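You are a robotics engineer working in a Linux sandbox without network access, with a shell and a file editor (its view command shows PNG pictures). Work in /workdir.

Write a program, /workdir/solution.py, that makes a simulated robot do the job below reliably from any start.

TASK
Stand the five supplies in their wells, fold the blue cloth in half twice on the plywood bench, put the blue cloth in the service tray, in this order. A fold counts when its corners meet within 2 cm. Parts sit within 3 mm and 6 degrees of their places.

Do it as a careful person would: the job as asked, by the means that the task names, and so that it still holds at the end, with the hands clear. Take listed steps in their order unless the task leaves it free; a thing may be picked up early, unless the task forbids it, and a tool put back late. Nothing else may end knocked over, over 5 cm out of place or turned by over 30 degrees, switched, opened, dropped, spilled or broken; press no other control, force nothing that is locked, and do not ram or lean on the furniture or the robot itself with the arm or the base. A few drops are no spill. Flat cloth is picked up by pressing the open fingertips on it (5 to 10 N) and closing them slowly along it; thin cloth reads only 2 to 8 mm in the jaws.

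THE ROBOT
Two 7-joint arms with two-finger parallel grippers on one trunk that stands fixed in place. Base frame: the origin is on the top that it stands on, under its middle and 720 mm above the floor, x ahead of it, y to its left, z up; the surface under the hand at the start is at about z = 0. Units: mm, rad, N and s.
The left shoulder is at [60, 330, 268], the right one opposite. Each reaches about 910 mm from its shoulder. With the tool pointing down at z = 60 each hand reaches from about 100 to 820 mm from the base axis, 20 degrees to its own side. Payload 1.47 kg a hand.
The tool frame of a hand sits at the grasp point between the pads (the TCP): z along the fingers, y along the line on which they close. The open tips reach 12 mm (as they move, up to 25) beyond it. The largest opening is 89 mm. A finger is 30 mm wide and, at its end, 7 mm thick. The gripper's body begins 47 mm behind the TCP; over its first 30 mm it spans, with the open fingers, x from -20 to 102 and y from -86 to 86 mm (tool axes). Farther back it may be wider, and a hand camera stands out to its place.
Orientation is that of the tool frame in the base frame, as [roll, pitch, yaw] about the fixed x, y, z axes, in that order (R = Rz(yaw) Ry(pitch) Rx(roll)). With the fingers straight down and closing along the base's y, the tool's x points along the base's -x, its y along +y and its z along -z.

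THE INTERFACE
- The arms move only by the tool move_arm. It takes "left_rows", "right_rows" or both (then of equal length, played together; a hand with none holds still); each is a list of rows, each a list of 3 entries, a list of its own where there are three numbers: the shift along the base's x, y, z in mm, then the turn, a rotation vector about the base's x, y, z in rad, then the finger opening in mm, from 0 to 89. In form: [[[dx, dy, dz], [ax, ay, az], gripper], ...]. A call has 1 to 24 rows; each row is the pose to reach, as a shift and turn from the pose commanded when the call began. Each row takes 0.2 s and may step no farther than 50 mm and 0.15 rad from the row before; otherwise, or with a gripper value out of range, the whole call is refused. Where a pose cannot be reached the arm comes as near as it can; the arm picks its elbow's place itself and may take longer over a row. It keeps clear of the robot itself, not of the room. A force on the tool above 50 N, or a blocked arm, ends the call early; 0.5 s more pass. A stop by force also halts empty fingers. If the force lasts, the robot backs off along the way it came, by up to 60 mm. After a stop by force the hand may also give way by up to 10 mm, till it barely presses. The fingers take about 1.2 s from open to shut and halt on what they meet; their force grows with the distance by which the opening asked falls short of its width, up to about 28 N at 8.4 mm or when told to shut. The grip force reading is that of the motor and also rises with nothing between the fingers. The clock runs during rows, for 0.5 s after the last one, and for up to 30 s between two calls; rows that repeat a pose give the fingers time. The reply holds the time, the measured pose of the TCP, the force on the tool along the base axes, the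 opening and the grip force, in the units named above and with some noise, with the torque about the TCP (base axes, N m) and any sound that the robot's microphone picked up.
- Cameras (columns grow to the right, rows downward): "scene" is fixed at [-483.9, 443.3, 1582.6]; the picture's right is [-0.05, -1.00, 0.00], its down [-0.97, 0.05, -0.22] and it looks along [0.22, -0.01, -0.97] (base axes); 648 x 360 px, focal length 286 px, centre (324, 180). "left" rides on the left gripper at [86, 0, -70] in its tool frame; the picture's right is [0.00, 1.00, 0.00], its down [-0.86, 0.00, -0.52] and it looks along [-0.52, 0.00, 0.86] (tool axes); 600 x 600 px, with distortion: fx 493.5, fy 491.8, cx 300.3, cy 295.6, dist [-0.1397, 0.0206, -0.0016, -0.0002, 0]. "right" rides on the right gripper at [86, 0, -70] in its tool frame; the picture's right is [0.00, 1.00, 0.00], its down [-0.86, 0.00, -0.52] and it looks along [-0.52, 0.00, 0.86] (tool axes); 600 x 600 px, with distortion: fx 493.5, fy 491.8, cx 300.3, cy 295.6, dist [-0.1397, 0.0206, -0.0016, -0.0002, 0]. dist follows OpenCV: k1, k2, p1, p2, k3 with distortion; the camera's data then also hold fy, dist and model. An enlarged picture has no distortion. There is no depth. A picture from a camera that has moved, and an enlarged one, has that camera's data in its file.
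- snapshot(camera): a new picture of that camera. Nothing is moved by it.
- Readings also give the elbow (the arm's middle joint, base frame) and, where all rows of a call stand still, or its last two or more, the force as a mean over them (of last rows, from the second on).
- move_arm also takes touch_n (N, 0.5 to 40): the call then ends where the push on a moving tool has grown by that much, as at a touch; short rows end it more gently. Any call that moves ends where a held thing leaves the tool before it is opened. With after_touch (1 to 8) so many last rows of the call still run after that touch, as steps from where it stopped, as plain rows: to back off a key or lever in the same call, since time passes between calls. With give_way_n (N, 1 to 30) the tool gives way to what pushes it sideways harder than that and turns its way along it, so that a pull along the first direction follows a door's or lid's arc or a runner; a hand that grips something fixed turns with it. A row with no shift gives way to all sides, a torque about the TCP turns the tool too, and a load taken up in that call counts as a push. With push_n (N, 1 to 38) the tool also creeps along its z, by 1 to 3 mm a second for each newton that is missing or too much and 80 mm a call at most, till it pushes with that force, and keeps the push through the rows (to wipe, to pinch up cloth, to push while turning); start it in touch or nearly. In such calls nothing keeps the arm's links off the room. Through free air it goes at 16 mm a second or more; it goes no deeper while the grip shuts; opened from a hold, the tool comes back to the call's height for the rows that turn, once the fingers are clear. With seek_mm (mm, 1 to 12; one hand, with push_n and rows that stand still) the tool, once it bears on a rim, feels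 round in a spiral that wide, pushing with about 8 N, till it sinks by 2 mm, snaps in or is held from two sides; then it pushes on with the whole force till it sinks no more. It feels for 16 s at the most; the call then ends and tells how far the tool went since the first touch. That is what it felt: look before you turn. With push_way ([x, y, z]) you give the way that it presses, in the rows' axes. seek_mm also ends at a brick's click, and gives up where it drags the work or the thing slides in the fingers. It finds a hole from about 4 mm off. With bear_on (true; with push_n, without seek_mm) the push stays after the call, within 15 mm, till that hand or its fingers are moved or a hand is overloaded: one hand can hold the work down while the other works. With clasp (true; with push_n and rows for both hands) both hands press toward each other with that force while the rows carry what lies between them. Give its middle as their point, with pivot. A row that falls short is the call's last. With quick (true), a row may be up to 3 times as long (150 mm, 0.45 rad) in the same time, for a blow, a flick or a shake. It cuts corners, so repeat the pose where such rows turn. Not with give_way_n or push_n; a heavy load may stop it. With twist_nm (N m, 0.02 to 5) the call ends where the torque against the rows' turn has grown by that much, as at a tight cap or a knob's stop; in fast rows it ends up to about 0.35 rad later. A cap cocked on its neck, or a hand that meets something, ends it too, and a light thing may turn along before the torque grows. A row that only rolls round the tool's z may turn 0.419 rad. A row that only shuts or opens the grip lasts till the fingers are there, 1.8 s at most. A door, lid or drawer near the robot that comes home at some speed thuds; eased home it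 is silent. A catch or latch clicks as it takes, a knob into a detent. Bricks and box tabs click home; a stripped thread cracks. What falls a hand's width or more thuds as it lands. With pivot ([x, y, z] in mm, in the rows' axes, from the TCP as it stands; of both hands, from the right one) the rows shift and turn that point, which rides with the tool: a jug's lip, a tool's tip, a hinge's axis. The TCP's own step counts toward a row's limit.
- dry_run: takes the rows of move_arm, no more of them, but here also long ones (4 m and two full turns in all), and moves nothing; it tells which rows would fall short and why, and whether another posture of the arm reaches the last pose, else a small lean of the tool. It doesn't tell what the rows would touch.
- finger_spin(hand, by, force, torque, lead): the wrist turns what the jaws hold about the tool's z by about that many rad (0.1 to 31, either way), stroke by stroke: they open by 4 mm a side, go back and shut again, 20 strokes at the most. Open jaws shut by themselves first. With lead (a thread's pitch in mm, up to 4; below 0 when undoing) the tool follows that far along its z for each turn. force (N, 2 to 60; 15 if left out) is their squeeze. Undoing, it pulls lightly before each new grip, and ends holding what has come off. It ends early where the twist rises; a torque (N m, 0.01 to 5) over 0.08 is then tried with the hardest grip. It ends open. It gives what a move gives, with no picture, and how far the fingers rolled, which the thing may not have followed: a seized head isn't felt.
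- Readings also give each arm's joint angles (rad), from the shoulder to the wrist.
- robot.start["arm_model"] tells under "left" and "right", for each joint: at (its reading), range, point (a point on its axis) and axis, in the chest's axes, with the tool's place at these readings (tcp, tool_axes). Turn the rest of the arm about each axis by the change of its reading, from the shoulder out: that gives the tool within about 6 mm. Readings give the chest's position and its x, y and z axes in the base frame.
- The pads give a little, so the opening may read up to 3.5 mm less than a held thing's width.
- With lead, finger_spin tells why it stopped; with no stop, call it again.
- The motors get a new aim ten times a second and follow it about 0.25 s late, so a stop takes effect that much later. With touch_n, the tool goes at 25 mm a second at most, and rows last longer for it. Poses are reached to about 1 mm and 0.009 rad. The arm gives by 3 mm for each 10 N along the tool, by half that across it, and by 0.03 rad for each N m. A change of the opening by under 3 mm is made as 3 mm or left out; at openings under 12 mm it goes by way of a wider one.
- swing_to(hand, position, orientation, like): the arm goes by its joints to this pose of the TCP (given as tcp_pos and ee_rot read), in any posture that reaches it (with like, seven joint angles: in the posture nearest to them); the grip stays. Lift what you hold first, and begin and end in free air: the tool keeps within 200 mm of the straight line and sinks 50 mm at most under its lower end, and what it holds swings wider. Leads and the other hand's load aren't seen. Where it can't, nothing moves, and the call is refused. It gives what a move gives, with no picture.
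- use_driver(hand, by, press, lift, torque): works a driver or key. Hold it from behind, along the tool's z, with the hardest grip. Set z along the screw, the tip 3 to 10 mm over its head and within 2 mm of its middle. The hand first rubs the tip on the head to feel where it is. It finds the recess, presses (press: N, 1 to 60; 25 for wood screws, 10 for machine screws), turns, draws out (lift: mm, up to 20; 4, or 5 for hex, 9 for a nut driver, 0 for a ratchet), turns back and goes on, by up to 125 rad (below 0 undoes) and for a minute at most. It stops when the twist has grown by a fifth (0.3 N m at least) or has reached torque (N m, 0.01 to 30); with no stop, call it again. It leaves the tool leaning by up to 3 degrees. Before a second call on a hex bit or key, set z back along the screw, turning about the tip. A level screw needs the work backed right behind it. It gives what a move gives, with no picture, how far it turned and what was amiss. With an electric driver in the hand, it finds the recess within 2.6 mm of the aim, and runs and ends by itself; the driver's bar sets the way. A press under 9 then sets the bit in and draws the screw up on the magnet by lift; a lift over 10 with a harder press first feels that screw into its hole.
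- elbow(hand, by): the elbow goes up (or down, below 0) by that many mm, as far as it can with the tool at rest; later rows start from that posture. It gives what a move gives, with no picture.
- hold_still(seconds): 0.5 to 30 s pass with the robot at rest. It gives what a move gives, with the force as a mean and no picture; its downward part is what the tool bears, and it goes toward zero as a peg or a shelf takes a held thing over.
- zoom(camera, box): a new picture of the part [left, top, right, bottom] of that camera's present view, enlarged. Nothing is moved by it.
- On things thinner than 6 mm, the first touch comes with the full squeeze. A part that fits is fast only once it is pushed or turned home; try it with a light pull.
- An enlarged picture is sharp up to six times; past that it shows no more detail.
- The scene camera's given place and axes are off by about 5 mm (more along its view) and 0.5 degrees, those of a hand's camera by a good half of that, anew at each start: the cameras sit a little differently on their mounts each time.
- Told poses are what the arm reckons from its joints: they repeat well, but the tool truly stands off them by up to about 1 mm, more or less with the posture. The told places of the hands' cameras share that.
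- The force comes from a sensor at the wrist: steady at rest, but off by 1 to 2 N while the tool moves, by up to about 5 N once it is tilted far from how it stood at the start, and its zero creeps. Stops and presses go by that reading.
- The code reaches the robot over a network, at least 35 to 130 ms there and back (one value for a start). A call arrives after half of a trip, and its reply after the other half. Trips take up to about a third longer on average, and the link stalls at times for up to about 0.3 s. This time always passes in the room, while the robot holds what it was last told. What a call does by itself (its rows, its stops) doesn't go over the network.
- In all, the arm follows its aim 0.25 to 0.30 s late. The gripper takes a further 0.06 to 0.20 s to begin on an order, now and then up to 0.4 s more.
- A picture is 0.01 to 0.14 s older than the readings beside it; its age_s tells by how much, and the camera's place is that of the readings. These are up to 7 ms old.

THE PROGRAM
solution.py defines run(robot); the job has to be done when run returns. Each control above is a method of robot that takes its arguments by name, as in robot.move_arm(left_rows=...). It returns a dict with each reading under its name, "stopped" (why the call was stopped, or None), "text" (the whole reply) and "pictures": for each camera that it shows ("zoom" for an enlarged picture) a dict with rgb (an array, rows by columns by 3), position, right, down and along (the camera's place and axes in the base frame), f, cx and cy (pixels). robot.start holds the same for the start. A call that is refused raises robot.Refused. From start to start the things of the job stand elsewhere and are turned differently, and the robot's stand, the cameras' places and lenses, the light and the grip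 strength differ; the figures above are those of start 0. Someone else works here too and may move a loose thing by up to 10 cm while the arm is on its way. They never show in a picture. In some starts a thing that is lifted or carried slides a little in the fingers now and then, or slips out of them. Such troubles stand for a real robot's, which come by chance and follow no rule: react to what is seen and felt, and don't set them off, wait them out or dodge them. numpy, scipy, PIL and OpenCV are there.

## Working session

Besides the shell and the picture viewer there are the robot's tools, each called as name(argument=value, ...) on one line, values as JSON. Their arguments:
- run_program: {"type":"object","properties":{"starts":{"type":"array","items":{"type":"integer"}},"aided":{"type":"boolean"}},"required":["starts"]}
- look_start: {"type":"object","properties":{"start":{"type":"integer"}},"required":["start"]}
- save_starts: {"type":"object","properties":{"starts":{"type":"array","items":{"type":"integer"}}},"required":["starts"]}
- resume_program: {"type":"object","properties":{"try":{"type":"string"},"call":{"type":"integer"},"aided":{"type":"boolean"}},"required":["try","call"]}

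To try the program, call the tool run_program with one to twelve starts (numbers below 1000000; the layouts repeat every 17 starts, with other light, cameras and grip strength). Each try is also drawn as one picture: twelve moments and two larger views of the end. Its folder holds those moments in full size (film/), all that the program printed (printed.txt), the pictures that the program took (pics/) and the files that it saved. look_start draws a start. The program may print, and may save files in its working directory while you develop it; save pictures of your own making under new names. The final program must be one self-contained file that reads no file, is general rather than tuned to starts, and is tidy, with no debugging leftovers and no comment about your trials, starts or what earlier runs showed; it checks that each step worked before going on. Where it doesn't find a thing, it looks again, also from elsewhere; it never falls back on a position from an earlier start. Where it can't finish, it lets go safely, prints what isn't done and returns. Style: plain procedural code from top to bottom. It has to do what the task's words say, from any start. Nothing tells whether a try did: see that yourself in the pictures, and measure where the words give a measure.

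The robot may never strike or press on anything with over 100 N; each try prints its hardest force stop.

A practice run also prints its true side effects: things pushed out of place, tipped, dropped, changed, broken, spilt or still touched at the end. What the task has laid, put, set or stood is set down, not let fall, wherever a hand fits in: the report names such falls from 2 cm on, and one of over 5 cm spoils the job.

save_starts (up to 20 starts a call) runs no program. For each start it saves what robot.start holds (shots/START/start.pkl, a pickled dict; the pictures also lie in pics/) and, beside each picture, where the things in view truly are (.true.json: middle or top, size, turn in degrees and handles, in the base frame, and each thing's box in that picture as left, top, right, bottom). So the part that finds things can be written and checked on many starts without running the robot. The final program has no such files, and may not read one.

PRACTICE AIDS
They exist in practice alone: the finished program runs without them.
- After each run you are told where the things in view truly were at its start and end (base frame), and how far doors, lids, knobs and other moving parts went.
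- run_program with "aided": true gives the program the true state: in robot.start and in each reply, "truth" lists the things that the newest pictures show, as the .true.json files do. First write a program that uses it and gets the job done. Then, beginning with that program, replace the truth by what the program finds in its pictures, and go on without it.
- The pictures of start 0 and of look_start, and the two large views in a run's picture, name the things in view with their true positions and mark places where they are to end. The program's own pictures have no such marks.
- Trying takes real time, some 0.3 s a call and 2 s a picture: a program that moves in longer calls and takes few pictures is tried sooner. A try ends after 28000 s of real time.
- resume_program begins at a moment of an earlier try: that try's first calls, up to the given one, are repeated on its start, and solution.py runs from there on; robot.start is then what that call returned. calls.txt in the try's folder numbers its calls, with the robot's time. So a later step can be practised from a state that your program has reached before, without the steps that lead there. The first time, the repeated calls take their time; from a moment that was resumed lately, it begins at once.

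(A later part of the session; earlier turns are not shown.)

```bash
cd /workdir; python3 dev/errs2.py '118_*' | cut -c1-220 | head -80; wc -l src/*.py
```

```text
118_start113
118_start116
    300 folded L( 19, -1,  9) R( -2,-17,  2)  21  sides [333 166 339 165.] [2,2,1,2] 55
    315 rawstr L( 20, -1,  9) R( -1,-17,  2)  22  sides [165 340 167 332.] [2,1,2,3] 55
    339 strip  L( 17,  2,  8) R(  3, -7,  1)  19  sides [163 339 166 338.] [1,1,2,5] 56  misfit 4.7  pinche 3.5 4.9
    376 rawsqu TL( -7, -4, 19) BL(  1,  1,  5) BR( -1, -1,  3) TR(  0, -8,  1) max  20 flat   9  sides [169 174 169 171.] [3,2,3,4] 28
    394 square TL( -8, -6, 15) BL(  1,  1,  4) BR( -1, -1,  3) TR(  0, -9,  1) max  16 flat  11  sides [168 174 170 167.] [2,3,2,4] 28  misfit 5.8  sides [169 173 170 168.] [2,3,2,4] 28  corner 4.9
118_start119
    275 folded L(  2, 11, -6) R(-10,-14,  1)  17  sides [333 165 341 166.] [2,6,1,1] 56
    291 rawstr L(  1, 10, -7) R( -7,-15,  1)  17  sides [164 341 168 335.] [6,1,4,2] 56
    315 strip  L(  8,  7, -2) R(-12,-15,  2)  19  sides [167 341 162 338.] [4,10,0,3] 5  misfit 4.2  pinche 3.6 3.1
    355 rawsqu TL(  2, -4, 10) BL( -1, -0, 11) BR(  1,  0,  1) TR(  4,-17,  1) max  20 flat  18  sides [170 171 169 170.] [3,0,4,2] 28
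    378 square TL(  0, -4, 10) BL( -1, -1, 11) BR(  1,  1,  1) TR(  3,-16,  1) max  18 flat  16  sides [168 172 169 171.] [3,1,3,2] 28  misfit 4.3  sides [170 172 169 171.] [4,1,3,3] 28  corner 4.3
    420 tray   TL(  0, -5, 16) BL( -1, -0, 16) BR(  1,  0,  7) TR(  2,-10,  5) max  15 flat  10  in tra  [176 176 148 171.] [6,2,5,3]
118_start122
118_start125
    310 folded L(  2, -7,  1) R( -2,-14,  2)  14  sides [337 166 338 164.] [1,6,1,1] 55
    326 rawstr L(  3, -7,  0) R(  0,-13,  2)  13  sides [166 338 165 337.] [5,1,1,3] 55
    350 strip  L(  0, -9,  0) R( -1,-21,  3)  21  sides [165 338 160 341.] [9,1,0,1] 55  misfit 9.2  pinche 3.2 2.8  pinche 3.2 4.8
    407 rawsqu TL(  2, -8, 10) BL(  8,-12,  7) BR( -8, 12,  1) TR( 14,-17,  1) max  36 flat  36  sides [176 162 165 192.] [21,2,4,4] 2
118_start126
    242 folded L( -6, -8, -9) R(  2,-12,  7)  14  sides [338 168 338 170.] [3,11,1,0] 5
    258 rawstr L( -5, -7, -9) R(  2,-14,  7)  16  sides [167 337 171 339.] [11,1,6,4] 5
    282 strip  L( -7,-11, -6) R(  1,-13,  5)  14  sides [164 334 169 341.] [10,17,22,5]  misfit 10.1  pinche 4.5 4.5
    326 rawsqu TL( -8,  2,  6) BL( -6, -2, 14) BR(  6,  2,  3) TR(  4, -4,  1) max  16 flat  14  sides [171 173 172 174.] [6,2,2,3] 29
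    346 square TL( -6,  5, 10) BL( -1, -0, 12) BR(  1,  0,  3) TR( -2, -7,  1) max  16 flat  13  sides [170 172 173 171.] [5,2,2,3] 29  misfit 5.0  sides [170 172 172 172.] [5,2,1,3] 29  corner 3.8
    389 tray   TL( -0, -4, 20) BL( -4,  0, 20) BR(  4, -0,  9) TR(  4, -5,  7) max  16 flat   9  in tra  [170 173 166 176.] [5,0,5,7]
118_start129
118_start130
    276 folded L( 18, -6, 18) R(-13,-24, 20)  34  sides [335 166 337 167.] [0,2,2,0] 56
    292 rawstr L( 12, -3, 18) R(-14,-25, 19)  34  sides [165 336 168 335.] [3,1,1,0] 56
    316 strip  L(  8, -2, 14) R( -8,-12, 15)  21  sides [163 337 168 334.] [2,2,1,0] 55  misfit 2.4  pinche 3.7 3.7
    357 rawsqu TL( -4, -2,  7) BL( -2,  1,  5) BR(  2, -1,  1) TR(  6,-16,  1) max  19 flat  19  sides [172 173 167 171.] [6,1,3,2] 29
    376 square TL( -2, -2,  6) BL( -1,  2,  4) BR(  1, -2,  1) TR(  3,-18,  1) max  20 flat  19  sides [166 173 169 169.] [4,1,3,2] 28  misfit 5.4  sides [168 172 168 170.] [5,1,3,2] 28  corner 4.3
    419 tray   TL( -4, -4, 16) BL( -2,  1, 13) BR(  2, -1,  9) TR(  5,-14,  5) max  18 flat  16  in tra  [175 171 161 177.] [7,1,3,4]
118_start132
    199 folded L(  6,-14, 14) R( -5,-10,  9)  21  sides [335 167 341 164.] [3,1,1,1] 56
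    215 rawstr L(  7,-12, 14) R( -4,-12,  9)  20  sides [167 341 166 331.] [1,1,4,2] 56
    240 strip  L(  2,-13, 11) R( -3,-19,  3)  19  sides [167 340 164 337.] [4,6,8,1] 56  misfit 3.5  pinche 4.1 4.1
    279 rawsqu TL(-12, -1, 20) BL( -2,  1,  8) BR(  2, -1,  7) TR(  3,-12,  1) max  27 flat  19  sides [172 166 168 173.] [3,1,5,4] 28
    302 square TL(-16, -5,  7) BL( -2,  2,  8) BR(  2, -2,  6) TR(  2,-15,  1) max  22 flat  21  sides [171 167 168 172.] [4,1,4,3] 28  misfit 4.0  sides [172 166 169 172.] [4,1,5,3] 29  corner 3.6
    346 tray   TL(-15, -6, 15) BL( -2,  1, 17) BR(  2, -1, 14) TR(  4, -8,  8) max  20 flat  18  in tra  [173 171 168 174.] [4,0,9,5]
118_start133
    190 folded L(  6, -7,  2) R(  0,-14,  1)  14  sides [335 164 340 165.] [4,3,1,2] 56
    206 rawstr L(  6, -7,  2) R(  1,-14,  1)  14  sides [165 340 167 334.] [2,2,2,5] 55
    230 strip  L(  8, -6,  3) R(  0,-24,  1)  24  sides [163 339 165 335.] [3,2,2,3] 55  misfit 3.4  pinche 3.6 4.4
    262 rawsqu TL( -8, -2, 16) BL(  3, -0,  4) BR( -3,  0,  2) TR(  2, -8,  1) max  19 flat  12  sides [169 173 171 171.] [3,1,2,4] 29
    285 square TL( -7, -4, 13) BL(  2, -1,  3) BR( -2,  1,  2) TR(  2, -8,  1) max  16 flat  11  sides [168 173 171 168.] [3,3,1,3] 28  misfit 5.0  sides [168 172 171 168.] [3,3,2,2] 28  corner 4.0
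    327 tray   TL( -7, -5, 17) BL(  2, -0,  9) BR( -2,  0,  7) TR(  3, -6,  5) max  15 flat  10  in tra  [168 171 166 173.] [2,1,4,4]
118_start134
    285 folded L(  3, -1, -8) R(  0,-17,  3)  17  sides [339 165 340 168.] [5,7,0,1] 56
    301 rawstr L(  5,  2, -8) R(  0,-17,  4)  17  sides [163 341 169 338.] [6,0,1,6] 56
    325 strip  L(  2,  2, -9) R(-45, -8,  0)  46  sides [160 341 154 332.] [7,1,1,1] 55  misfit 7.2  pinche 3.5 2.4  pinche 3.5 10.4
    380 rawsqu TL( 95,-58,  7) BL(-23,  1, 11) BR( 23, -1,  6) TR( 77,-44,  4) max 132 flat 132  sides [208 221 164 199.] [33,48,1,1] 
118_start135
    268 folded L( -2,-12, -9) R( -2,-19,  2)  19  sides [334 167 339 170.] [2,5,2,0] 56
    284 rawstr L(  0,-10, -9) R( -3,-20,  2)  20  sides [167 337 171 335.] [5,1,5,3] 56
    309 strip  L(  0,-17,-12) R(  1,-18,  2)  21  sides [166 336 170 338.] [4,1,9,4] 56  misfit 4.1  pinche 4.4 3.6
    347 rawsqu TL( -2,  1, 14) BL(  2, -1, 13) BR( -2,  1,  3) TR( -6, -3,  1) max  14 flat   7  sides [176 173 169 172.] [3,6,3,9] 29
    367 square TL( -2, -2, 11) BL(  2, -0, 11) BR( -2,  0,  3) TR( -6, -4,  1) max  13 flat   8  sides [175 173 170 170.] [2,6,3,9] 29  misfit 6.7  sides [175 172 170 171.] [2,6,2,9] 29  corner 4.4
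    410 tray   TL( -1, -2, 22) BL( -0, -3, 22) BR(  0,  3, 10) TR( -1,  2,  8) max  15 flat   6  in tra  [174 177 159 168.] [6,3,7,7]
   55 src/0_debug.py
  286 src/1_motion.py
  124 src/2_tray.py
  173 src/3_see_supplies.py
  297 src/4_supplies.py
  151 src/5_see_cloth.py
  268 src/6_cloth.py
  310 src/7_fold.py
   38 src/9_main.py
 1702 total
```

```bash
cd /workdir; for n in 113 122 129 134 125; do echo "=== $n"; grep -E 'note |CLOTH (bench|wide|trail)' runs/118_start$n/log.txt | cut -c1-170 | tail -42; done
```

```text
=== 113
   note pinched right 36.0 1.2
   note clear poses 13
   note pinched right 36.0 1.6
   note clear poses 13
   note pinched right 36.0 1.6
   note clear poses 15
   note pinched right 20.0 1.6
   note clear poses 12
   note pinched right 23.0 0.0
   note clear poses 13
   note pinched right 20.0 0.0
   note clear poses 14
   note pinched right 28.0 2.8
   note span 191 189 3.6 2.8
   note elbow [ 350.7 -114.6  546. ] 5
   note CAN left (42, 'contact spray can', [535.0, 58.0, 29.0])
   note CAN left (42, 'contact spray can', [534.0, 58.0, 30.0])
   CLOTH bench 259 [[833, 305, 5], [781, 40, 4], [532, 42, 2], [814, -28, 1]] [270, 249, 290, 334, 400, 75] 0.43 34.0
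   note spread? 54 -0.25 0.41 0.61 0.53 -0.14 15.9 19.7
   note left edge None
   note clear poses 16
   note pinched right 20.0 0.0
   note clear poses 14
   note pinched right 23.0 0.0
   note clear poses 15
   note pinched right 20.0 2.4
   CLOTH bench 333 [[659, 194, 32], [641, 163, 5], [704, 266, 15], [578, 117, 1]] [44, 121, 195, 115, 87, 78] 0.18 50.0
   note spread? 184 0.05 0.18 0.5 0.12 0.15 25.7 1.4
   note left edge None
   note clear poses 16
   note pinched right 36.0 3.6
   CLOTH trail 367 [[539, 399, 0], [608, 240, 1], [595, -3, 59], [617, 263, 1]] [173, 250, 273, 156, 410, 24] 0.35 59.0
   CLOTH trail 369 [[539, 349, 1], [611, 191, 1], [604, -52, 56], [619, 214, 1]] [174, 249, 273, 157, 411, 25] 0.35 57.0
   note elbow [ 340.3 -154.7  556. ] 6
   note clear poses 12
   note pinched left 36.0 3.6
   note span 377 392 3.6 3.6
   note elbow [ 424.1 -103.1  511. ] 17
   CLOTH wide 406 [[489, 341, 1], [615, 240, 6], [911, 185, 13], [598, 238, 1]] [161, 301, 317, 150, 449, 18] 0.26 28.0
   note clear poses 16
   note pinched right 36.0 7.6
   note clear poses 14
=== 122
   note pinched right 36.0 2.0
   CLOTH bench 154 [[571, 221, 1], [602, 233, 4], [559, 243, 1], [678, 196, 1]] [34, 44, 128, 110, 24, 84] 0.16 64.0
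   note spread? 164 -0.02 0.15 0.64 0.04 0.2 17.3 20.2
   note left edge None
   note clear poses 12
   note pinched right 36.0 3.2
   CLOTH trail 187 [[552, 387, -1], [668, 202, 5], [642, -10, 55], [620, 254, 4]] [220, 219, 270, 150, 411, 71] 0.36 62.0
   CLOTH trail 189 [[561, 337, 1], [677, 153, 4], [651, -57, 54], [629, 204, 4]] [218, 217, 267, 149, 407, 71] 0.36 64.0
   note elbow [ 342.2 -162.6  557.1] 1
   note clear poses 9
   note pinched left 36.0 6.8
   note span 363 378 2.4 3.2
   note elbow [ 428.6 -117.3  513. ] 4
   CLOTH wide 217 [[535, 363, 12], [663, 79, 6], [961, 214, 8], [663, 75, 1]] [312, 327, 329, 316, 452, 7] 0.46 28.0
   note clear poses 12
   note pinched right 36.0 3.6
   note clear poses 15
   note pinched right 20.0 0.4
   note clear poses 12
   note pinched right 23.0 0.0
   note clear poses 12
   note pinched right 20.0 0.0
   note clear poses 15
   note pinched right 28.0 0.0
   note clear poses 12
   note pinched right 34.0 2.8
   note span 275 273 2.4 2.0
   note elbow [ 413.7 -108.3  518. ] -3
   note CAN left (44, 'contact spray can', [573.0, 73.0, 31.0])
   CLOTH bench 352 [[538, 40, 3], [852, 60, 2], [952, 223, 4], [646, 332, 5]] [315, 191, 326, 311, 453, 341] 0.81 28.0
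   note spread? 325 -0.33 0.8 0.93 -0.02 0.06 1.2 2.7
   note left edge None
   note clear poses 15
   note pinched right 36.0 2.4
   CLOTH trail 382 [[549, 245, 1], [619, 16, 1], [571, 202, 15], [595, 342, 7]] [240, 193, 142, 108, 50, 328] 0.41 57.0
   note elbow [ 339.9 -156.3  557. ] -1
   note clear poses 8
   note pinched left 36.0 2.8
   note span 318 333 2.4 2.4
   note elbow [ 428.5 -116.   513.1] -4
   CLOTH wide 421 [[633, 49, 1], [886, 161, 1], [678, 298, 4], [564, 315, 1]] [277, 249, 116, 275, 253, 357] 0.63 32.0
   note clear poses 13
=== 129
   note span 255 253 2.3 2.0
   note elbow [404.  -91.3 517.9] 12
   note CAN left (25, 'contact spray can', [556.0, 43.0, 62.0])
   note CAN left (36, 'contact spray can', [557.0, 56.0, 72.0])
   CLOTH bench 192 [[842, -25, 3], [578, 36, 7], [831, -21, 3], [895, 281, 5]] [271, 259, 309, 311, 12, 401] 0.45 25.0
   note spread? 66 -0.22 0.44 0.49 0.6 0.0 28.0 14.5
   note left edge None
   note clear poses 16
   note pinched right 20.0 0.0
   note clear poses 14
   note pinched right 23.0 0.0
   note clear poses 15
   note pinched right 20.0 2.3
   CLOTH bench 252 [[729, 132, 3], [682, 203, 2], [723, 159, 1], [701, 173, 8]] [85, 60, 27, 49, 28, 36] 0.23 58.0
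   note spread? 163 0.35 0.23 0.54 0.1 -0.09 7.9 2.2
   note left edge None
   note clear poses 16
   note pinched right 36.0 2.7
   CLOTH trail 284 [[668, -33, 1], [634, 282, 1], [545, 350, 1], [655, 178, 1]] [317, 112, 204, 212, 403, 106] 0.38 50.0
   note elbow [ 339.8 -153.4  556. ] 1
   note clear poses 9
   note pinched left 36.0 3.1
   note span 331 346 3.1 2.7
   note elbow [ 420.  -111.7  515.8] 7
   CLOTH wide 316 [[929, 140, 5], [602, 71, 1], [535, 354, 15], [684, 91, 3]] [334, 292, 302, 250, 448, 84] 0.55 24.0
   note clear poses 12
   note pinched right 36.0 2.7
   note span 249 247 3.1 2.3
   note elbow [388.1 -68.5 515.1] 39
   note CAN left (44, 'contact spray can', [573.0, 73.0, 31.0])
   note CAN left (44, 'contact spray can', [573.0, 72.0, 46.0])
   CLOTH bench 361 [[870, 334, 5], [858, 11, 1], [543, 58, 1], [655, 233, 1]] [323, 319, 208, 238, 429, 301] 0.57 24.0
   note spread? 132 -0.06 0.56 0.8 0.5 -0.02 27.1 3.2
   note left edge None
   note clear poses 16
   note pinched right 36.0 2.3
   CLOTH trail 393 [[559, 281, 7], [634, -4, 45], [638, 277, 1], [644, 390, -50]] [297, 285, 124, 149, 79, 405] 0.55 50.0
   CLOTH trail 395 [[564, 232, 6], [641, -52, 43], [643, 229, 1], [651, 378, 1]] [296, 284, 149, 169, 79, 431] 0.57 48.0
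   CLOTH trail 397 [[568, 183, 6], [649, -99, 42], [646, 182, 1], [651, 330, 1]] [296, 284, 148, 169, 79, 431] 0.57 47.0
   note elbow [ 345.8 -171.6  557.2] 1
   note clear poses 10
   note pinched left 36.0 2.3
=== 134
   note elbow [ 334.5 -147.7  557. ] 5
   note clear poses 12
   note pinched left 36.0 1.9
   note span 369 384 1.9 3.5
   note elbow [417.2 -91.8 511. ] 15
   CLOTH wide 109 [[902, 255, 18], [616, 158, 1], [502, 385, 1], [611, 132, 2]] [302, 254, 276, 316, 420, 27] 0.45 31.0
   note clear poses 13
   note pinched right 36.0 0.0
   note clear poses 12
   note pinched right 36.0 2.9
   note span 265 263 1.9 2.4
   note elbow [378.3 -61.5 516.2] 34
   note CAN left (24, 'contact spray can', [534.0, 43.0, 64.0])
   note CAN left (31, 'contact spray can', [535.0, 58.0, 30.0])
   CLOTH bench 174 [[862, 344, 4], [540, 323, 16], [572, 47, 1], [853, 17, 8]] [323, 278, 282, 328, 415, 438] 0.94 25.0
   note spread? 332 0.02 0.94 0.94 -0.02 0.05 13.2 0.6
   CLOTH bench 200 [[858, 351, 3], [530, 339, 7], [568, 45, 1], [851, 21, 5]] [328, 297, 285, 330, 422, 452] 0.97 24.0
   note spread? 326 0.03 0.95 0.92 0.0 0.05 4.0 0.7
   note bare left 0.0 1.6
   note bare right 0.0 2.4
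   note ahead left [516. 356.] [515.6 355.6] 0.6
   note ahead right [847. 342.] [845.9 343.8] 1.8
   CLOTH bench 242 [[861, 134, 6], [542, 154, 25], [517, 344, 6], [850, 345, 2]] [321, 193, 333, 211, 403, 363] 0.77 25.0
   note spread? 334 0.01 0.78 0.99 -0.02 -0.04 1.1 1.0
   note bare left 0.0 2.4
   note bare right 0.0 2.4
   note ahead left [514. 338.] [508.8 337.6] 4.5
   note ahead right [841. 337.] [843.8 337.7] 2.5
   note sides folded [339. 165. 340. 168.] [5, 7, 0, 1] 56534
   note sides rawstrip [163. 341. 169. 338.] [6, 0, 1, 6] 56582
   note sides strip [160. 341. 154. 332.] [7, 1, 1, 1] 55085
   note misfit strip 7.2
   note pinched napkin 3.5 2.4
   note pinched napkin 3.5 10.4
   note sides rawsquare [208. 221. 164. 199.] [33, 48, 1, 1] 34144
   CLOTH bench 383 [[622, 416, 6], [576, 419, 11], [694, 359, 7], [676, 373, 4]] [47, 133, 23, 68, 92, 110] 0.31 26.0
   note spread? 195 -0.09 0.3 0.41 -0.25 -0.08 5.2 10.5
   note left edge None
   note clear poses 15
   note pinched right 20.0 0.3
   note clear poses 14
   note pinched right 23.0 2.4
=== 125
   note elbow [ 343.9 -162.6  557. ] 0
   note clear poses 9
   note pinched left 36.0 2.8
   note span 354 369 2.8 3.2
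   note elbow [ 435.6 -119.   508.9] -2
   CLOTH wide 105 [[947, 204, 8], [680, 80, 1], [537, 366, 12], [655, 74, 1]] [295, 320, 315, 320, 441, 26] 0.43 30.0
   note clear poses 13
   note pinched right 36.0 2.3
   CLOTH bench 146 [[600, 197, 1], [637, 292, 3], [546, 263, 1], [639, 288, 1]] [103, 96, 96, 99, 85, 5] 0.18 53.0
   note spread? 136 0.76 0.17 0.44 0.21 0.17 6.9 37.7
   note left edge None
   note clear poses 14
   note pinched right 36.0 3.7
   CLOTH trail 183 [[482, 368, 6], [613, 230, 8], [631, 6, 47], [570, 255, 2]] [190, 228, 260, 143, 393, 50] 0.31 66.0
   note elbow [ 341.6 -157.5  555.9] -4
   note clear poses 13
   note pinched left 36.0 2.3
   note span 349 364 2.3 3.7
   note elbow [ 432.1 -126.5  513. ] -8
   CLOTH wide 216 [[534, 371, 8], [663, 71, 13], [937, 217, 11], [639, 78, 4]] [326, 311, 329, 312, 432, 26] 0.46 32.0
   note clear poses 12
   note pinched right 36.0 1.6
   note clear poses 12
   note pinched right 36.0 3.2
   note span 263 261 2.3 2.1
   note elbow [404.3 -66.4 505.8] 35
   note CAN left (36, 'contact spray can', [567.0, 67.0, 30.0])
   note CAN left (36, 'contact spray can', [567.0, 67.0, 30.0])
   CLOTH bench 270 [[552, 26, 1], [870, 42, 7], [866, 351, 6], [532, 314, 1]] [319, 310, 337, 289, 452, 435] 0.88 16.0
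   note spread? 333 0.11 0.87 0.91 0.04 0.13 0.8 0.3
   note bare left 0.0 2.8
   note bare right 0.0 2.3
   note ahead left [529. 286.] [524.  285.2] 5.0
   note ahead right [857. 281.] [857.2 281.6] 0.6
   note CAN left (44, 'contact spray can', [565.0, 153.0, 126.0])
   note sides folded [337. 166. 338. 164.] [1, 6, 1, 1] 55956
   note sides rawstrip [166. 338. 165. 337.] [5, 1, 1, 3] 55880
   note sides strip [165. 338. 160. 341.] [9, 1, 0, 1] 55717
   note misfit strip 9.2
   note pinched napkin 3.2 2.8
   note pinched napkin 3.2 4.8
   note sides rawsquare [176. 162. 165. 192.] [21, 2, 4, 4] 29815
```

```bash
cd /workdir; cat src/[1-9]_*.py | grep -v '#DBG' > /tmp/clean.py; wc /tmp/clean.py; sed -n 1,420p /tmp/clean.py
```

```text
 1596 10399 76103 /tmp/clean.py
from itertools import product

import cv2
import numpy as np
from scipy.optimize import least_squares
from scipy.spatial.transform import Rotation as Rot

HANDS = ('left', 'right')
DEG = np.pi / 180
DOWN = np.diag([-1., 1., -1.])
SHOULDER_Z = 268
MAST_RADIUS = 55
CAMERA_AT = np.array([86., 0., -70.])
CAMERA_TILT = 31.15 * DEG
U, V, UP = np.array([1., 0.]), np.array([0., 1.]), np.array([0., 0., 1.])

# Seconds of work on the cloth after which a fold that isn't quite good is left as it is, and after which it is given up.
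CONTENT_AFTER, GIVE_UP_AFTER = 1200, 1300

# What is known while the program runs: the robot, its last reply, the bench frame and so on.
S = {}


# ---------------------------------------------------------------- geometry
# All places are in the bench frame: u along the bench, v across it, z up.
# A pose is [u, v, z, lean toward u, lean toward v, yaw, finger opening].

def size(v):
    return float(np.linalg.norm(v))


def unit(v):
    return np.asarray(v, float) / max(size(v), 1e-9)


def heading(v):
    return np.arctan2(v[1], v[0])


def way(angle):
    return np.array([np.cos(angle), np.sin(angle)])


def across(v):
    return np.array([-v[1], v[0]])


def turning(a, b):
    """The shortest rotation from one direction to another."""
    normal = np.cross(a, b)
    return Rot.from_rotvec(unit(normal) * np.arctan2(size(normal), np.dot(a, b))).as_matrix()


def shoulder(hand):
    return (S['frame'].T @ [60, 330 if hand == 'left' else -330, 0])[:2]


def axes(p):
    return Rot.from_rotvec([p[4], -p[3], 0]).as_matrix() @ Rot.from_euler('z', p[5]).as_matrix() @ DOWN


def lean_and_yaw(R):
    lean = unit(R[:2, 2]) * np.arccos(np.clip(-R[2, 2], -1, 1))
    turn = Rot.from_rotvec([lean[1], -lean[0], 0]).as_matrix().T @ R @ DOWN
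    return lean, np.arctan2(turn[1, 0], turn[0, 0])


def make_pose(hand, at, yaw, lean=(0, 0), grip=None):
    """A pose whose yaw is unwound into the range of the wrist."""
    outward = heading(np.asarray(at)[:2] - shoulder(hand))
    return np.array([*at, *lean, outward + (yaw - outward) % (2 * np.pi), S['grip'][hand] if grip is None else grip])


def pose_with(hand, at, R, grip=None):
    lean, yaw = lean_and_yaw(R)
    return make_pose(hand, at, yaw, lean, grip)


def pose(hand):
    """The present pose of a hand."""
    reply, frame = S['reply'], S['frame']
    at = frame.T @ reply[hand + '_tcp_pos']
    lean, yaw = lean_and_yaw(frame.T @ Rot.from_euler('xyz', reply[hand + '_ee_rot']).as_matrix())
    q = reply[hand + '_joint angles']
    wound = heading(at[:2] - shoulder(hand)) + np.pi + (q[6] + q[4] * np.cos(q[5])) * (1 if hand == 'left' else -1)
    return np.array([*at, *lean, wound + (yaw - wound + np.pi) % (2 * np.pi) - np.pi, S['grip'][hand]])


def backed_off(p, distance):
    return np.array([*(p[:3] - axes(p)[:, 2] * distance), *p[3:]])


def shifted(p, by=(0, 0), up=0, grip=None):
    return np.array([p[0] + by[0], p[1] + by[1], p[2] + up, *p[3:6], p[6] if grip is None else grip])


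def raised(p, z):
    return shifted(p, up=max(0, z - p[2]))


def tip_length(opening):
    return np.interp(opening, [40, 50, 60, 70, 80, 89], [24.5, 22.6, 21, 18.5, 15.5, 12])


def tip_height(p):
    """The height of the lowest corner of the fingertips."""
    R = axes(p)
    return p[2] + R[2, 2] * tip_length(p[6]) - 15 * abs(R[2, 0]) - (p[6] / 2 + 5) * abs(R[2, 1])


def stretch_of(hand, p):
    """The distance from shoulder to wrist that a pose needs."""
    z = axes(p)[:, 2]
    d = p[:3] - 247 * z - [*shoulder(hand), SHOULDER_Z]
    return size(d - 76 * unit(d - z * (d @ z)))


def in_reach(hand, p):
    return stretch_of(hand, p) < 623 - 14 * size(p[3:5])


def leaning(hand, at, point, yaw, toward=None, least=0, grip=None):
    """The pose that puts a point of the tool at a place, leaning no more than its reach needs."""
    toward = unit(np.asarray(at)[:2] - shoulder(hand) if toward is None else toward)
    for angle in np.arange(least, 88, 2) * DEG:
        p = make_pose(hand, at, yaw, toward * angle, grip)
        p[:3] -= axes(p) @ point
        p[2] += max(0, 2 - tip_height(p))
        if in_reach(hand, p):
            break
    return p


def camera_pose(hand, at, target, yaw, grip=89):
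    """The pose that has the hand's camera at a place, looking at a target."""
    along = unit(np.subtract(target, at))
    down = np.array([*way(yaw), 0])
    down = unit(down - along * (down @ along))
    c, s = np.cos(CAMERA_TILT), np.sin(CAMERA_TILT)
    R = np.array([np.cross(down, along), down, along]).T @ [[0, 1, 0], [-c, 0, -s], [-s, 0, c]]
    return pose_with(hand, at - R @ CAMERA_AT, R, grip)


# ---------------------------------------------------------------- motion

def within(seconds):
    return S['reply']['time'] < S['cloth begun'] + seconds


def opening(hand):
    return S['reply'][hand + '_gripper_width']


def rows_to(hand, poses):
    now, frame = pose(hand), S['frame']
    return [[(frame @ (p[:3] - now[:3])).tolist(),
             (frame @ Rot.from_matrix(axes(p) @ axes(now).T).as_rotvec()).tolist(),
             float(np.clip(p[6], 0, 89))] for p in poses]


def call(control, **arguments):
    """Calls a control that moves the robot, and keeps its reply; False if it is refused or stopped."""
    try:
        S['reply'] = getattr(S['robot'], control)(**arguments)
    except S['robot'].Refused:
        return False
    return not S['reply']['stopped']


def move(paths, step=45., turn=0.135, **options):
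    """Moves the hands together through their lists of poses; False if a call ended early."""
    stops = {hand: [pose(hand), *path] for hand, path in paths.items()}
    rows = {hand: [] for hand in paths}
    for i in range(min(map(len, paths.values()))):
        legs = {hand: stops[hand][i + 1] - stops[hand][i] for hand in paths}
        n = int(np.ceil(max(max(1, size(d[:3]) / step, (size(d[3:5]) + abs(d[5])) / turn) for d in legs.values())))
        for hand, d in legs.items():
            rows[hand] += [stops[hand][i] + d * k / n for k in range(1, n + 1)]
    while any(rows.values()):
        batch = {hand: rows_to(hand, rows[hand][:24]) for hand in paths}
        n = min([len(r) for r in batch.values()] + [i for r in batch.values() for i, x in enumerate(r) if size(x[1]) > 2.4])
        went = call('move_arm', **{hand + '_rows': r[:n] for hand, r in batch.items()}, **options)
        for hand in paths:
            S['grip'][hand] = rows[hand][n - 1][6]
            del rows[hand][:n]
        if not went or 'short by' in S['reply']['text']:
            return False
    return True


def rehearse(hand, poses):
    """What the robot says of a way through poses, without moving."""
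    text = S['robot'].dry_run(**{hand + '_rows': rows_to(hand, poses)})['text']
    return text


def reachable(hand, poses):
    return 'short by' not in rehearse(hand, poses)


def elbow_up_joints(hand, p):
    """Rough joint angles of the plain posture, elbow up, for a pose."""
    side = 1 if hand == 'right' else -1
    wrist = p[:3] - 247 * axes(p)[:, 2] - [*shoulder(hand), SHOULDER_Z]
    outward, out = heading(wrist), size(wrist[:2]) - 60
    far = np.clip(np.hypot(out, wrist[2]), 120, 640)
    rise = np.arctan2(wrist[2], out) + np.arccos(np.clip((298**2 + far**2 - 351**2) / (2 * 298 * far), -1, 1))
    q2 = np.pi / 2 - rise - 0.18
    q4 = np.pi + 0.39 - np.arccos(np.clip((298**2 + 351**2 - far**2) / (2 * 298 * 351), -1, 1))
    q6 = max(0.3, q4 - q2 - p[3:5] @ way(outward))
    q1 = outward + heading(S['frame'][:2, 0])
    return [float(q) for q in (side * q1, q2, 0, q4, 0, q6, side * (np.pi - p[5] + outward))]


def swing(hand, p):
    """Takes a hand through free air by its joints; False where there is no such way."""
    frame = S['frame']
    went = call('swing_to', hand=hand, position=(frame @ p[:3]).tolist(), like=elbow_up_joints(hand, p),
                orientation=Rot.from_matrix(frame @ axes(p)).as_euler('xyz').tolist())
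    return went


def travel(hand, p):
    """Takes an empty hand through free air to a pose."""
    if swing(hand, p):
        return abs(p[6] - S['grip'][hand]) < 3 or move({hand: [p]})
    return move({hand: [p]})


# ---------------------------------------------------------------- cameras

def corrected(picture, error):
    """The picture with its camera shifted and turned a little, in its own axes."""
    R = np.array([picture['right'], picture['down'], picture['along']]).T
    right, down, along = (R @ Rot.from_rotvec(error[3:]).as_matrix()).T
    return dict(picture, position=picture['position'] + R @ error[:3], right=right, down=down, along=along)


def in_frame(picture, frame):
    return dict(picture, **{key: frame.T @ picture[key] for key in ('position', 'right', 'down', 'along')})


def take_picture(hand):
    reply = S['robot'].snapshot(camera=hand)
    return corrected(in_frame(reply['pictures'][hand], S['frame']), S['camera error'].get(hand, np.zeros(6)))


def project(picture, points):
    """The pixels at which points appear; NaN for those far outside the view."""
    d = np.asarray(points, float) - picture['position']
    depth = d @ picture['along']
    depth = np.where(depth > 1, depth, np.nan)
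    x, y = d @ picture['right'] / depth, d @ picture['down'] / depth
    k1, k2, p1, p2, k3 = picture.get('dist', np.zeros(5))
    r2 = x * x + y * y
    scale = np.where(r2 < 1.3, 1 + r2 * (k1 + r2 * (k2 + r2 * k3)), np.nan)
    return np.stack([picture['cx'] + picture['f'] * (x * scale + 2 * p1 * x * y + p2 * (r2 + 2 * x * x)),
                     picture['cy'] + picture.get('fy', picture['f']) * (y * scale + p1 * (r2 + 2 * y * y) + 2 * p2 * x * y)], -1)


def sample(image, pixels):
    """An image's values at a two-dimensional array of pixels; zero outside it."""
    pixels = np.nan_to_num(pixels, nan=-9).astype(np.float32)
    return cv2.remap(image, pixels[..., 0], pixels[..., 1], cv2.INTER_LINEAR)


def colours_at(picture, points):
    return sample(picture['rgb'].astype(np.float32), project(picture, points))


def disc(diameter):
    return cv2.getStructuringElement(cv2.MORPH_ELLIPSE, (diameter, diameter))


def top_view(picture, low, high, z):
    """The picture as a map of the plane at height z, one pixel a millimetre; rows run along v."""
    u, v = np.meshgrid(np.arange(low[0], high[0]), np.arange(low[1], high[1]))
    return colours_at(picture, np.dstack([u, v, np.full(u.shape, z)]))



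# ---------------------------------------------------------------- the tray and its wells

# Diameter, height, diameter of the cap, colours of body and cap, and the well's place along the row.
SUPPLIES = {
    'contact spray can': (38, 100, 35.4, 'red', 'red', 94.5),
    'flux bottle': (32, 70, 17.4, 'yellow', 'dark', 44.5),
    'solder tube': (24, 70, 22.0, 'green', 'dark', 0.5),
    'glue tube': (20, 60, 18.4, 'orange', 'dark', -39.5),
    'paste jar': (44, 48, 40.6, 'cream', 'dark', -91.5)}
WELL_AT = np.array([supply[5] for supply in SUPPLIES.values()])
RIM_RADIUS = np.array([supply[0] / 2 + 4.8 for supply in SUPPLIES.values()])
RIM_Z, FLOOR_Z, WALL_Z, MAT_Z = 24, 4, 30, 12
TRAY_HALF, COMPARTMENT_HALF = np.array([122, 156]), 117


def rim_scores(top):
    """For each well, how much the surroundings of each pixel look like its bright rim."""
    bright = np.log(cv2.GaussianBlur(top.max(2), (0, 0), 0.7) + 20)
    ridges = cv2.morphologyEx(bright, cv2.MORPH_TOPHAT, disc(9)).clip(0, 0.3)
    r = np.hypot(*np.mgrid[-34:35, -34:35])
    scores = []
    for radius in RIM_RADIUS - 1.8:
        on, off = abs(r - radius) < 1.6, abs(abs(r - radius) - 4.5) < 1.5
        scores.append(cv2.filter2D(ridges, -1, on / on.sum() - off / off.sum()))
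    return scores


def rough_wells(picture, low, high):
    """The centres of the row of wells to a millimetre or two, or None."""
    scores = rim_scores(top_view(picture, low, high, RIM_Z))
    ends = []
    for score in (scores[0], scores[-1]):
        rows, columns = np.nonzero((score == cv2.dilate(score, disc(9))) & (score > 0.02))
        ends.append(np.column_stack([columns, rows])[np.argsort(-score[rows, columns])[:60]])
    scores = [cv2.dilate(score, disc(5)) for score in scores]
    shares = (WELL_AT[:, None] - WELL_AT[0]) / (WELL_AT[-1] - WELL_AT[0])
    rows = [a + (b - a) * shares for a in ends[0] for b in ends[1] if abs(size(b - a) - np.ptp(WELL_AT)) < 9]
    totals = [sum(score[round(y), round(x)] for score, (x, y) in zip(scores, row)) for row in rows]
    return rows[np.argmax(totals)] + low if rows and max(totals) > 0.5 else None


def rim_centre(picture, centre, radius):
    """The centre of a well from the outer edge of its rim, or None where too little of that is seen."""
    rays = way(np.arange(0, 360, 6) * DEG).T
    for reach in (2.6, 1.6):
        steps = np.arange(-reach, reach + 0.01, 0.1)
        inner, outer = [colours_at(picture, np.dstack([centre + rays[:, None] * (radius + steps + d)[:, None],
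                                                       np.full((len(rays), len(steps)), RIM_Z)])) for d in (-0.6, 0.6)]
        contrast = cv2.GaussianBlur(np.linalg.norm(outer - inner, axis=2), (7, 1), 0)
        edge = steps[contrast.argmax(1)]
        fit = least_squares(lambda x: np.r_[rays @ x[:2] + x[2] - edge, x[2]], np.zeros(3), loss='cauchy', f_scale=0.2)
        centre = centre + fit.x[:2]
    return centre if np.mean((abs(fit.fun[:-1]) < 0.4) & (contrast.max(1) > 12)) > 0.7 else None


def wells_in(picture, low, high):
    """The centres of the wells that a picture shows well, by their number."""
    rough = rough_wells(picture, low, high)
    centres = [] if rough is None else [rim_centre(picture, *well) for well in zip(rough, RIM_RADIUS)]
    return {k: centre for k, centre in enumerate(centres) if centre is not None}


def row_of(place):
    """The centres of the wells for a place [u, v, turn] of the row."""
    return place[:2] + np.outer(WELL_AT, way(place[2]))


def place_of(wells):
    """The place of the row that fits the centres of two or more wells."""
    numbers, centres = list(wells), np.array(list(wells.values()))
    along = unit((WELL_AT[numbers] - WELL_AT[numbers].mean()) @ centres)
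    return np.array([*(centres.mean(0) - along * WELL_AT[numbers].mean()), heading(along)])


def set_row(place):
    S['row'], S['tray'] = place, place[:2] + across(way(place[2])) * 122 - way(place[2]) * 2


def find_tray():
    """Looks for the wells and sets the bench frame by their row; gives the picture that showed them."""
    for at in ((240, -40), (330, -220), (380, 60), (200, 150)):
        outward = heading(np.subtract(at, shoulder('left')))
        travel('left', camera_pose('left', np.array([*at, 560.]), [*at, 0], outward + 210 * DEG))
        picture = take_picture('left')
        wells = wells_in(picture, np.subtract(at, 420), np.add(at, 420))
        if len(wells) >= 3:
            place = place_of(wells)
            S['frame'] = Rot.from_euler('z', place[2]).as_matrix()
            set_row(np.array([*(place[:2] @ S['frame'][:2, :2]), 0]))
            picture = in_frame(picture, S['frame'])
            S['grey'] = np.median(top_view(picture, S['tray'] - [90, 50], S['tray'] + [90, 120], FLOOR_Z), (0, 1))
            return picture
    return None


def camera_error(pictures):
    """The error of a camera's told place, and the row's place, from views of the wells from several sides."""
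    seen = [(picture, k, project(picture, [*centre, RIM_Z])) for picture in pictures
            for k, centre in wells_in(picture, np.round(S['row'][:2]) - 170, np.round(S['row'][:2]) + 170).items()]

    def misfit(x):
        wells = np.column_stack([row_of(x[6:]), np.full(5, RIM_Z)])
        errors = [(project(corrected(picture, x[:6]), wells[k]) - pixel) * size(picture['position'] - wells[k]) / picture['f']
                  for picture, k, pixel in seen]
        return np.r_[np.ravel(errors) / 0.8, x[:3] / 2.5, x[3:6] / 0.004]
    fit = least_squares(misfit, np.r_[np.zeros(6), S['row']], x_scale='jac', loss='soft_l1', f_scale=2)
    return fit.x[:6], fit.x[6:], len(seen)


def calibrate(hand, views, pictures=()):
    """Finds how a hand's camera truly sits; each view is the camera's offset from the row, its height and a yaw."""
    pictures, middle = list(pictures), S['row'][:2]
    for u, v, z, yaw in views:
        travel(hand, camera_pose(hand, np.array([*(middle + [u, v]), z]), [*middle, RIM_Z], yaw * DEG))
        pictures.append(take_picture(hand))
    S['camera error'][hand], place, count = camera_error(pictures)
    if hand == 'left':
        set_row(place)
    return count >= 8


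# ---------------------------------------------------------------- seeing the supplies
# A supply's place is [u, v, z of its middle, tilt of its cap toward u, toward v].

# Logarithms of red and of blue over green, against the tray's grey, and how far each may stray.
COLOURS = {
    'red': (0.85, -0.15, 0.35, 0.17), 'yellow': (0.15, -1.2, 0.15, 0.42), 'green': (-0.6, -0.6, 0.2, 0.2),
    'orange': (0.55, -0.78, 0.17, 0.26), 'cream': (0.05, -0.18, 0.1, 0.14), 'dark': (0.04, -0.02, 0.1, 0.1)}


def with_tones(picture):
    """The picture with maps of how much each pixel has of each colour, and of where the fingers leave it clear."""
    logs = np.log((cv2.GaussianBlur(picture['rgb'].astype(np.float32), (0, 0), 0.6) + 4) / (S['grey'] + 4)).astype(np.float32)
    a, b, light = logs[..., 0] - logs[..., 1], logs[..., 2] - logs[..., 1], logs.max(2)
    tones = {name: np.exp(-0.5 * (((a - c[0]) / c[2])**2 + ((b - c[1]) / c[3])**2)) for name, c in COLOURS.items()}
    tones['cream'] *= np.clip(light * 2.5 + 2.2, 0, 1)
    tones['dark'] *= np.clip(0.6 - light * 2, 0, 1)
    y, x = np.indices(light.shape)
    clear = ~((y > picture['cy'] + 85) & (abs(x - picture['cx']) > 160))
```

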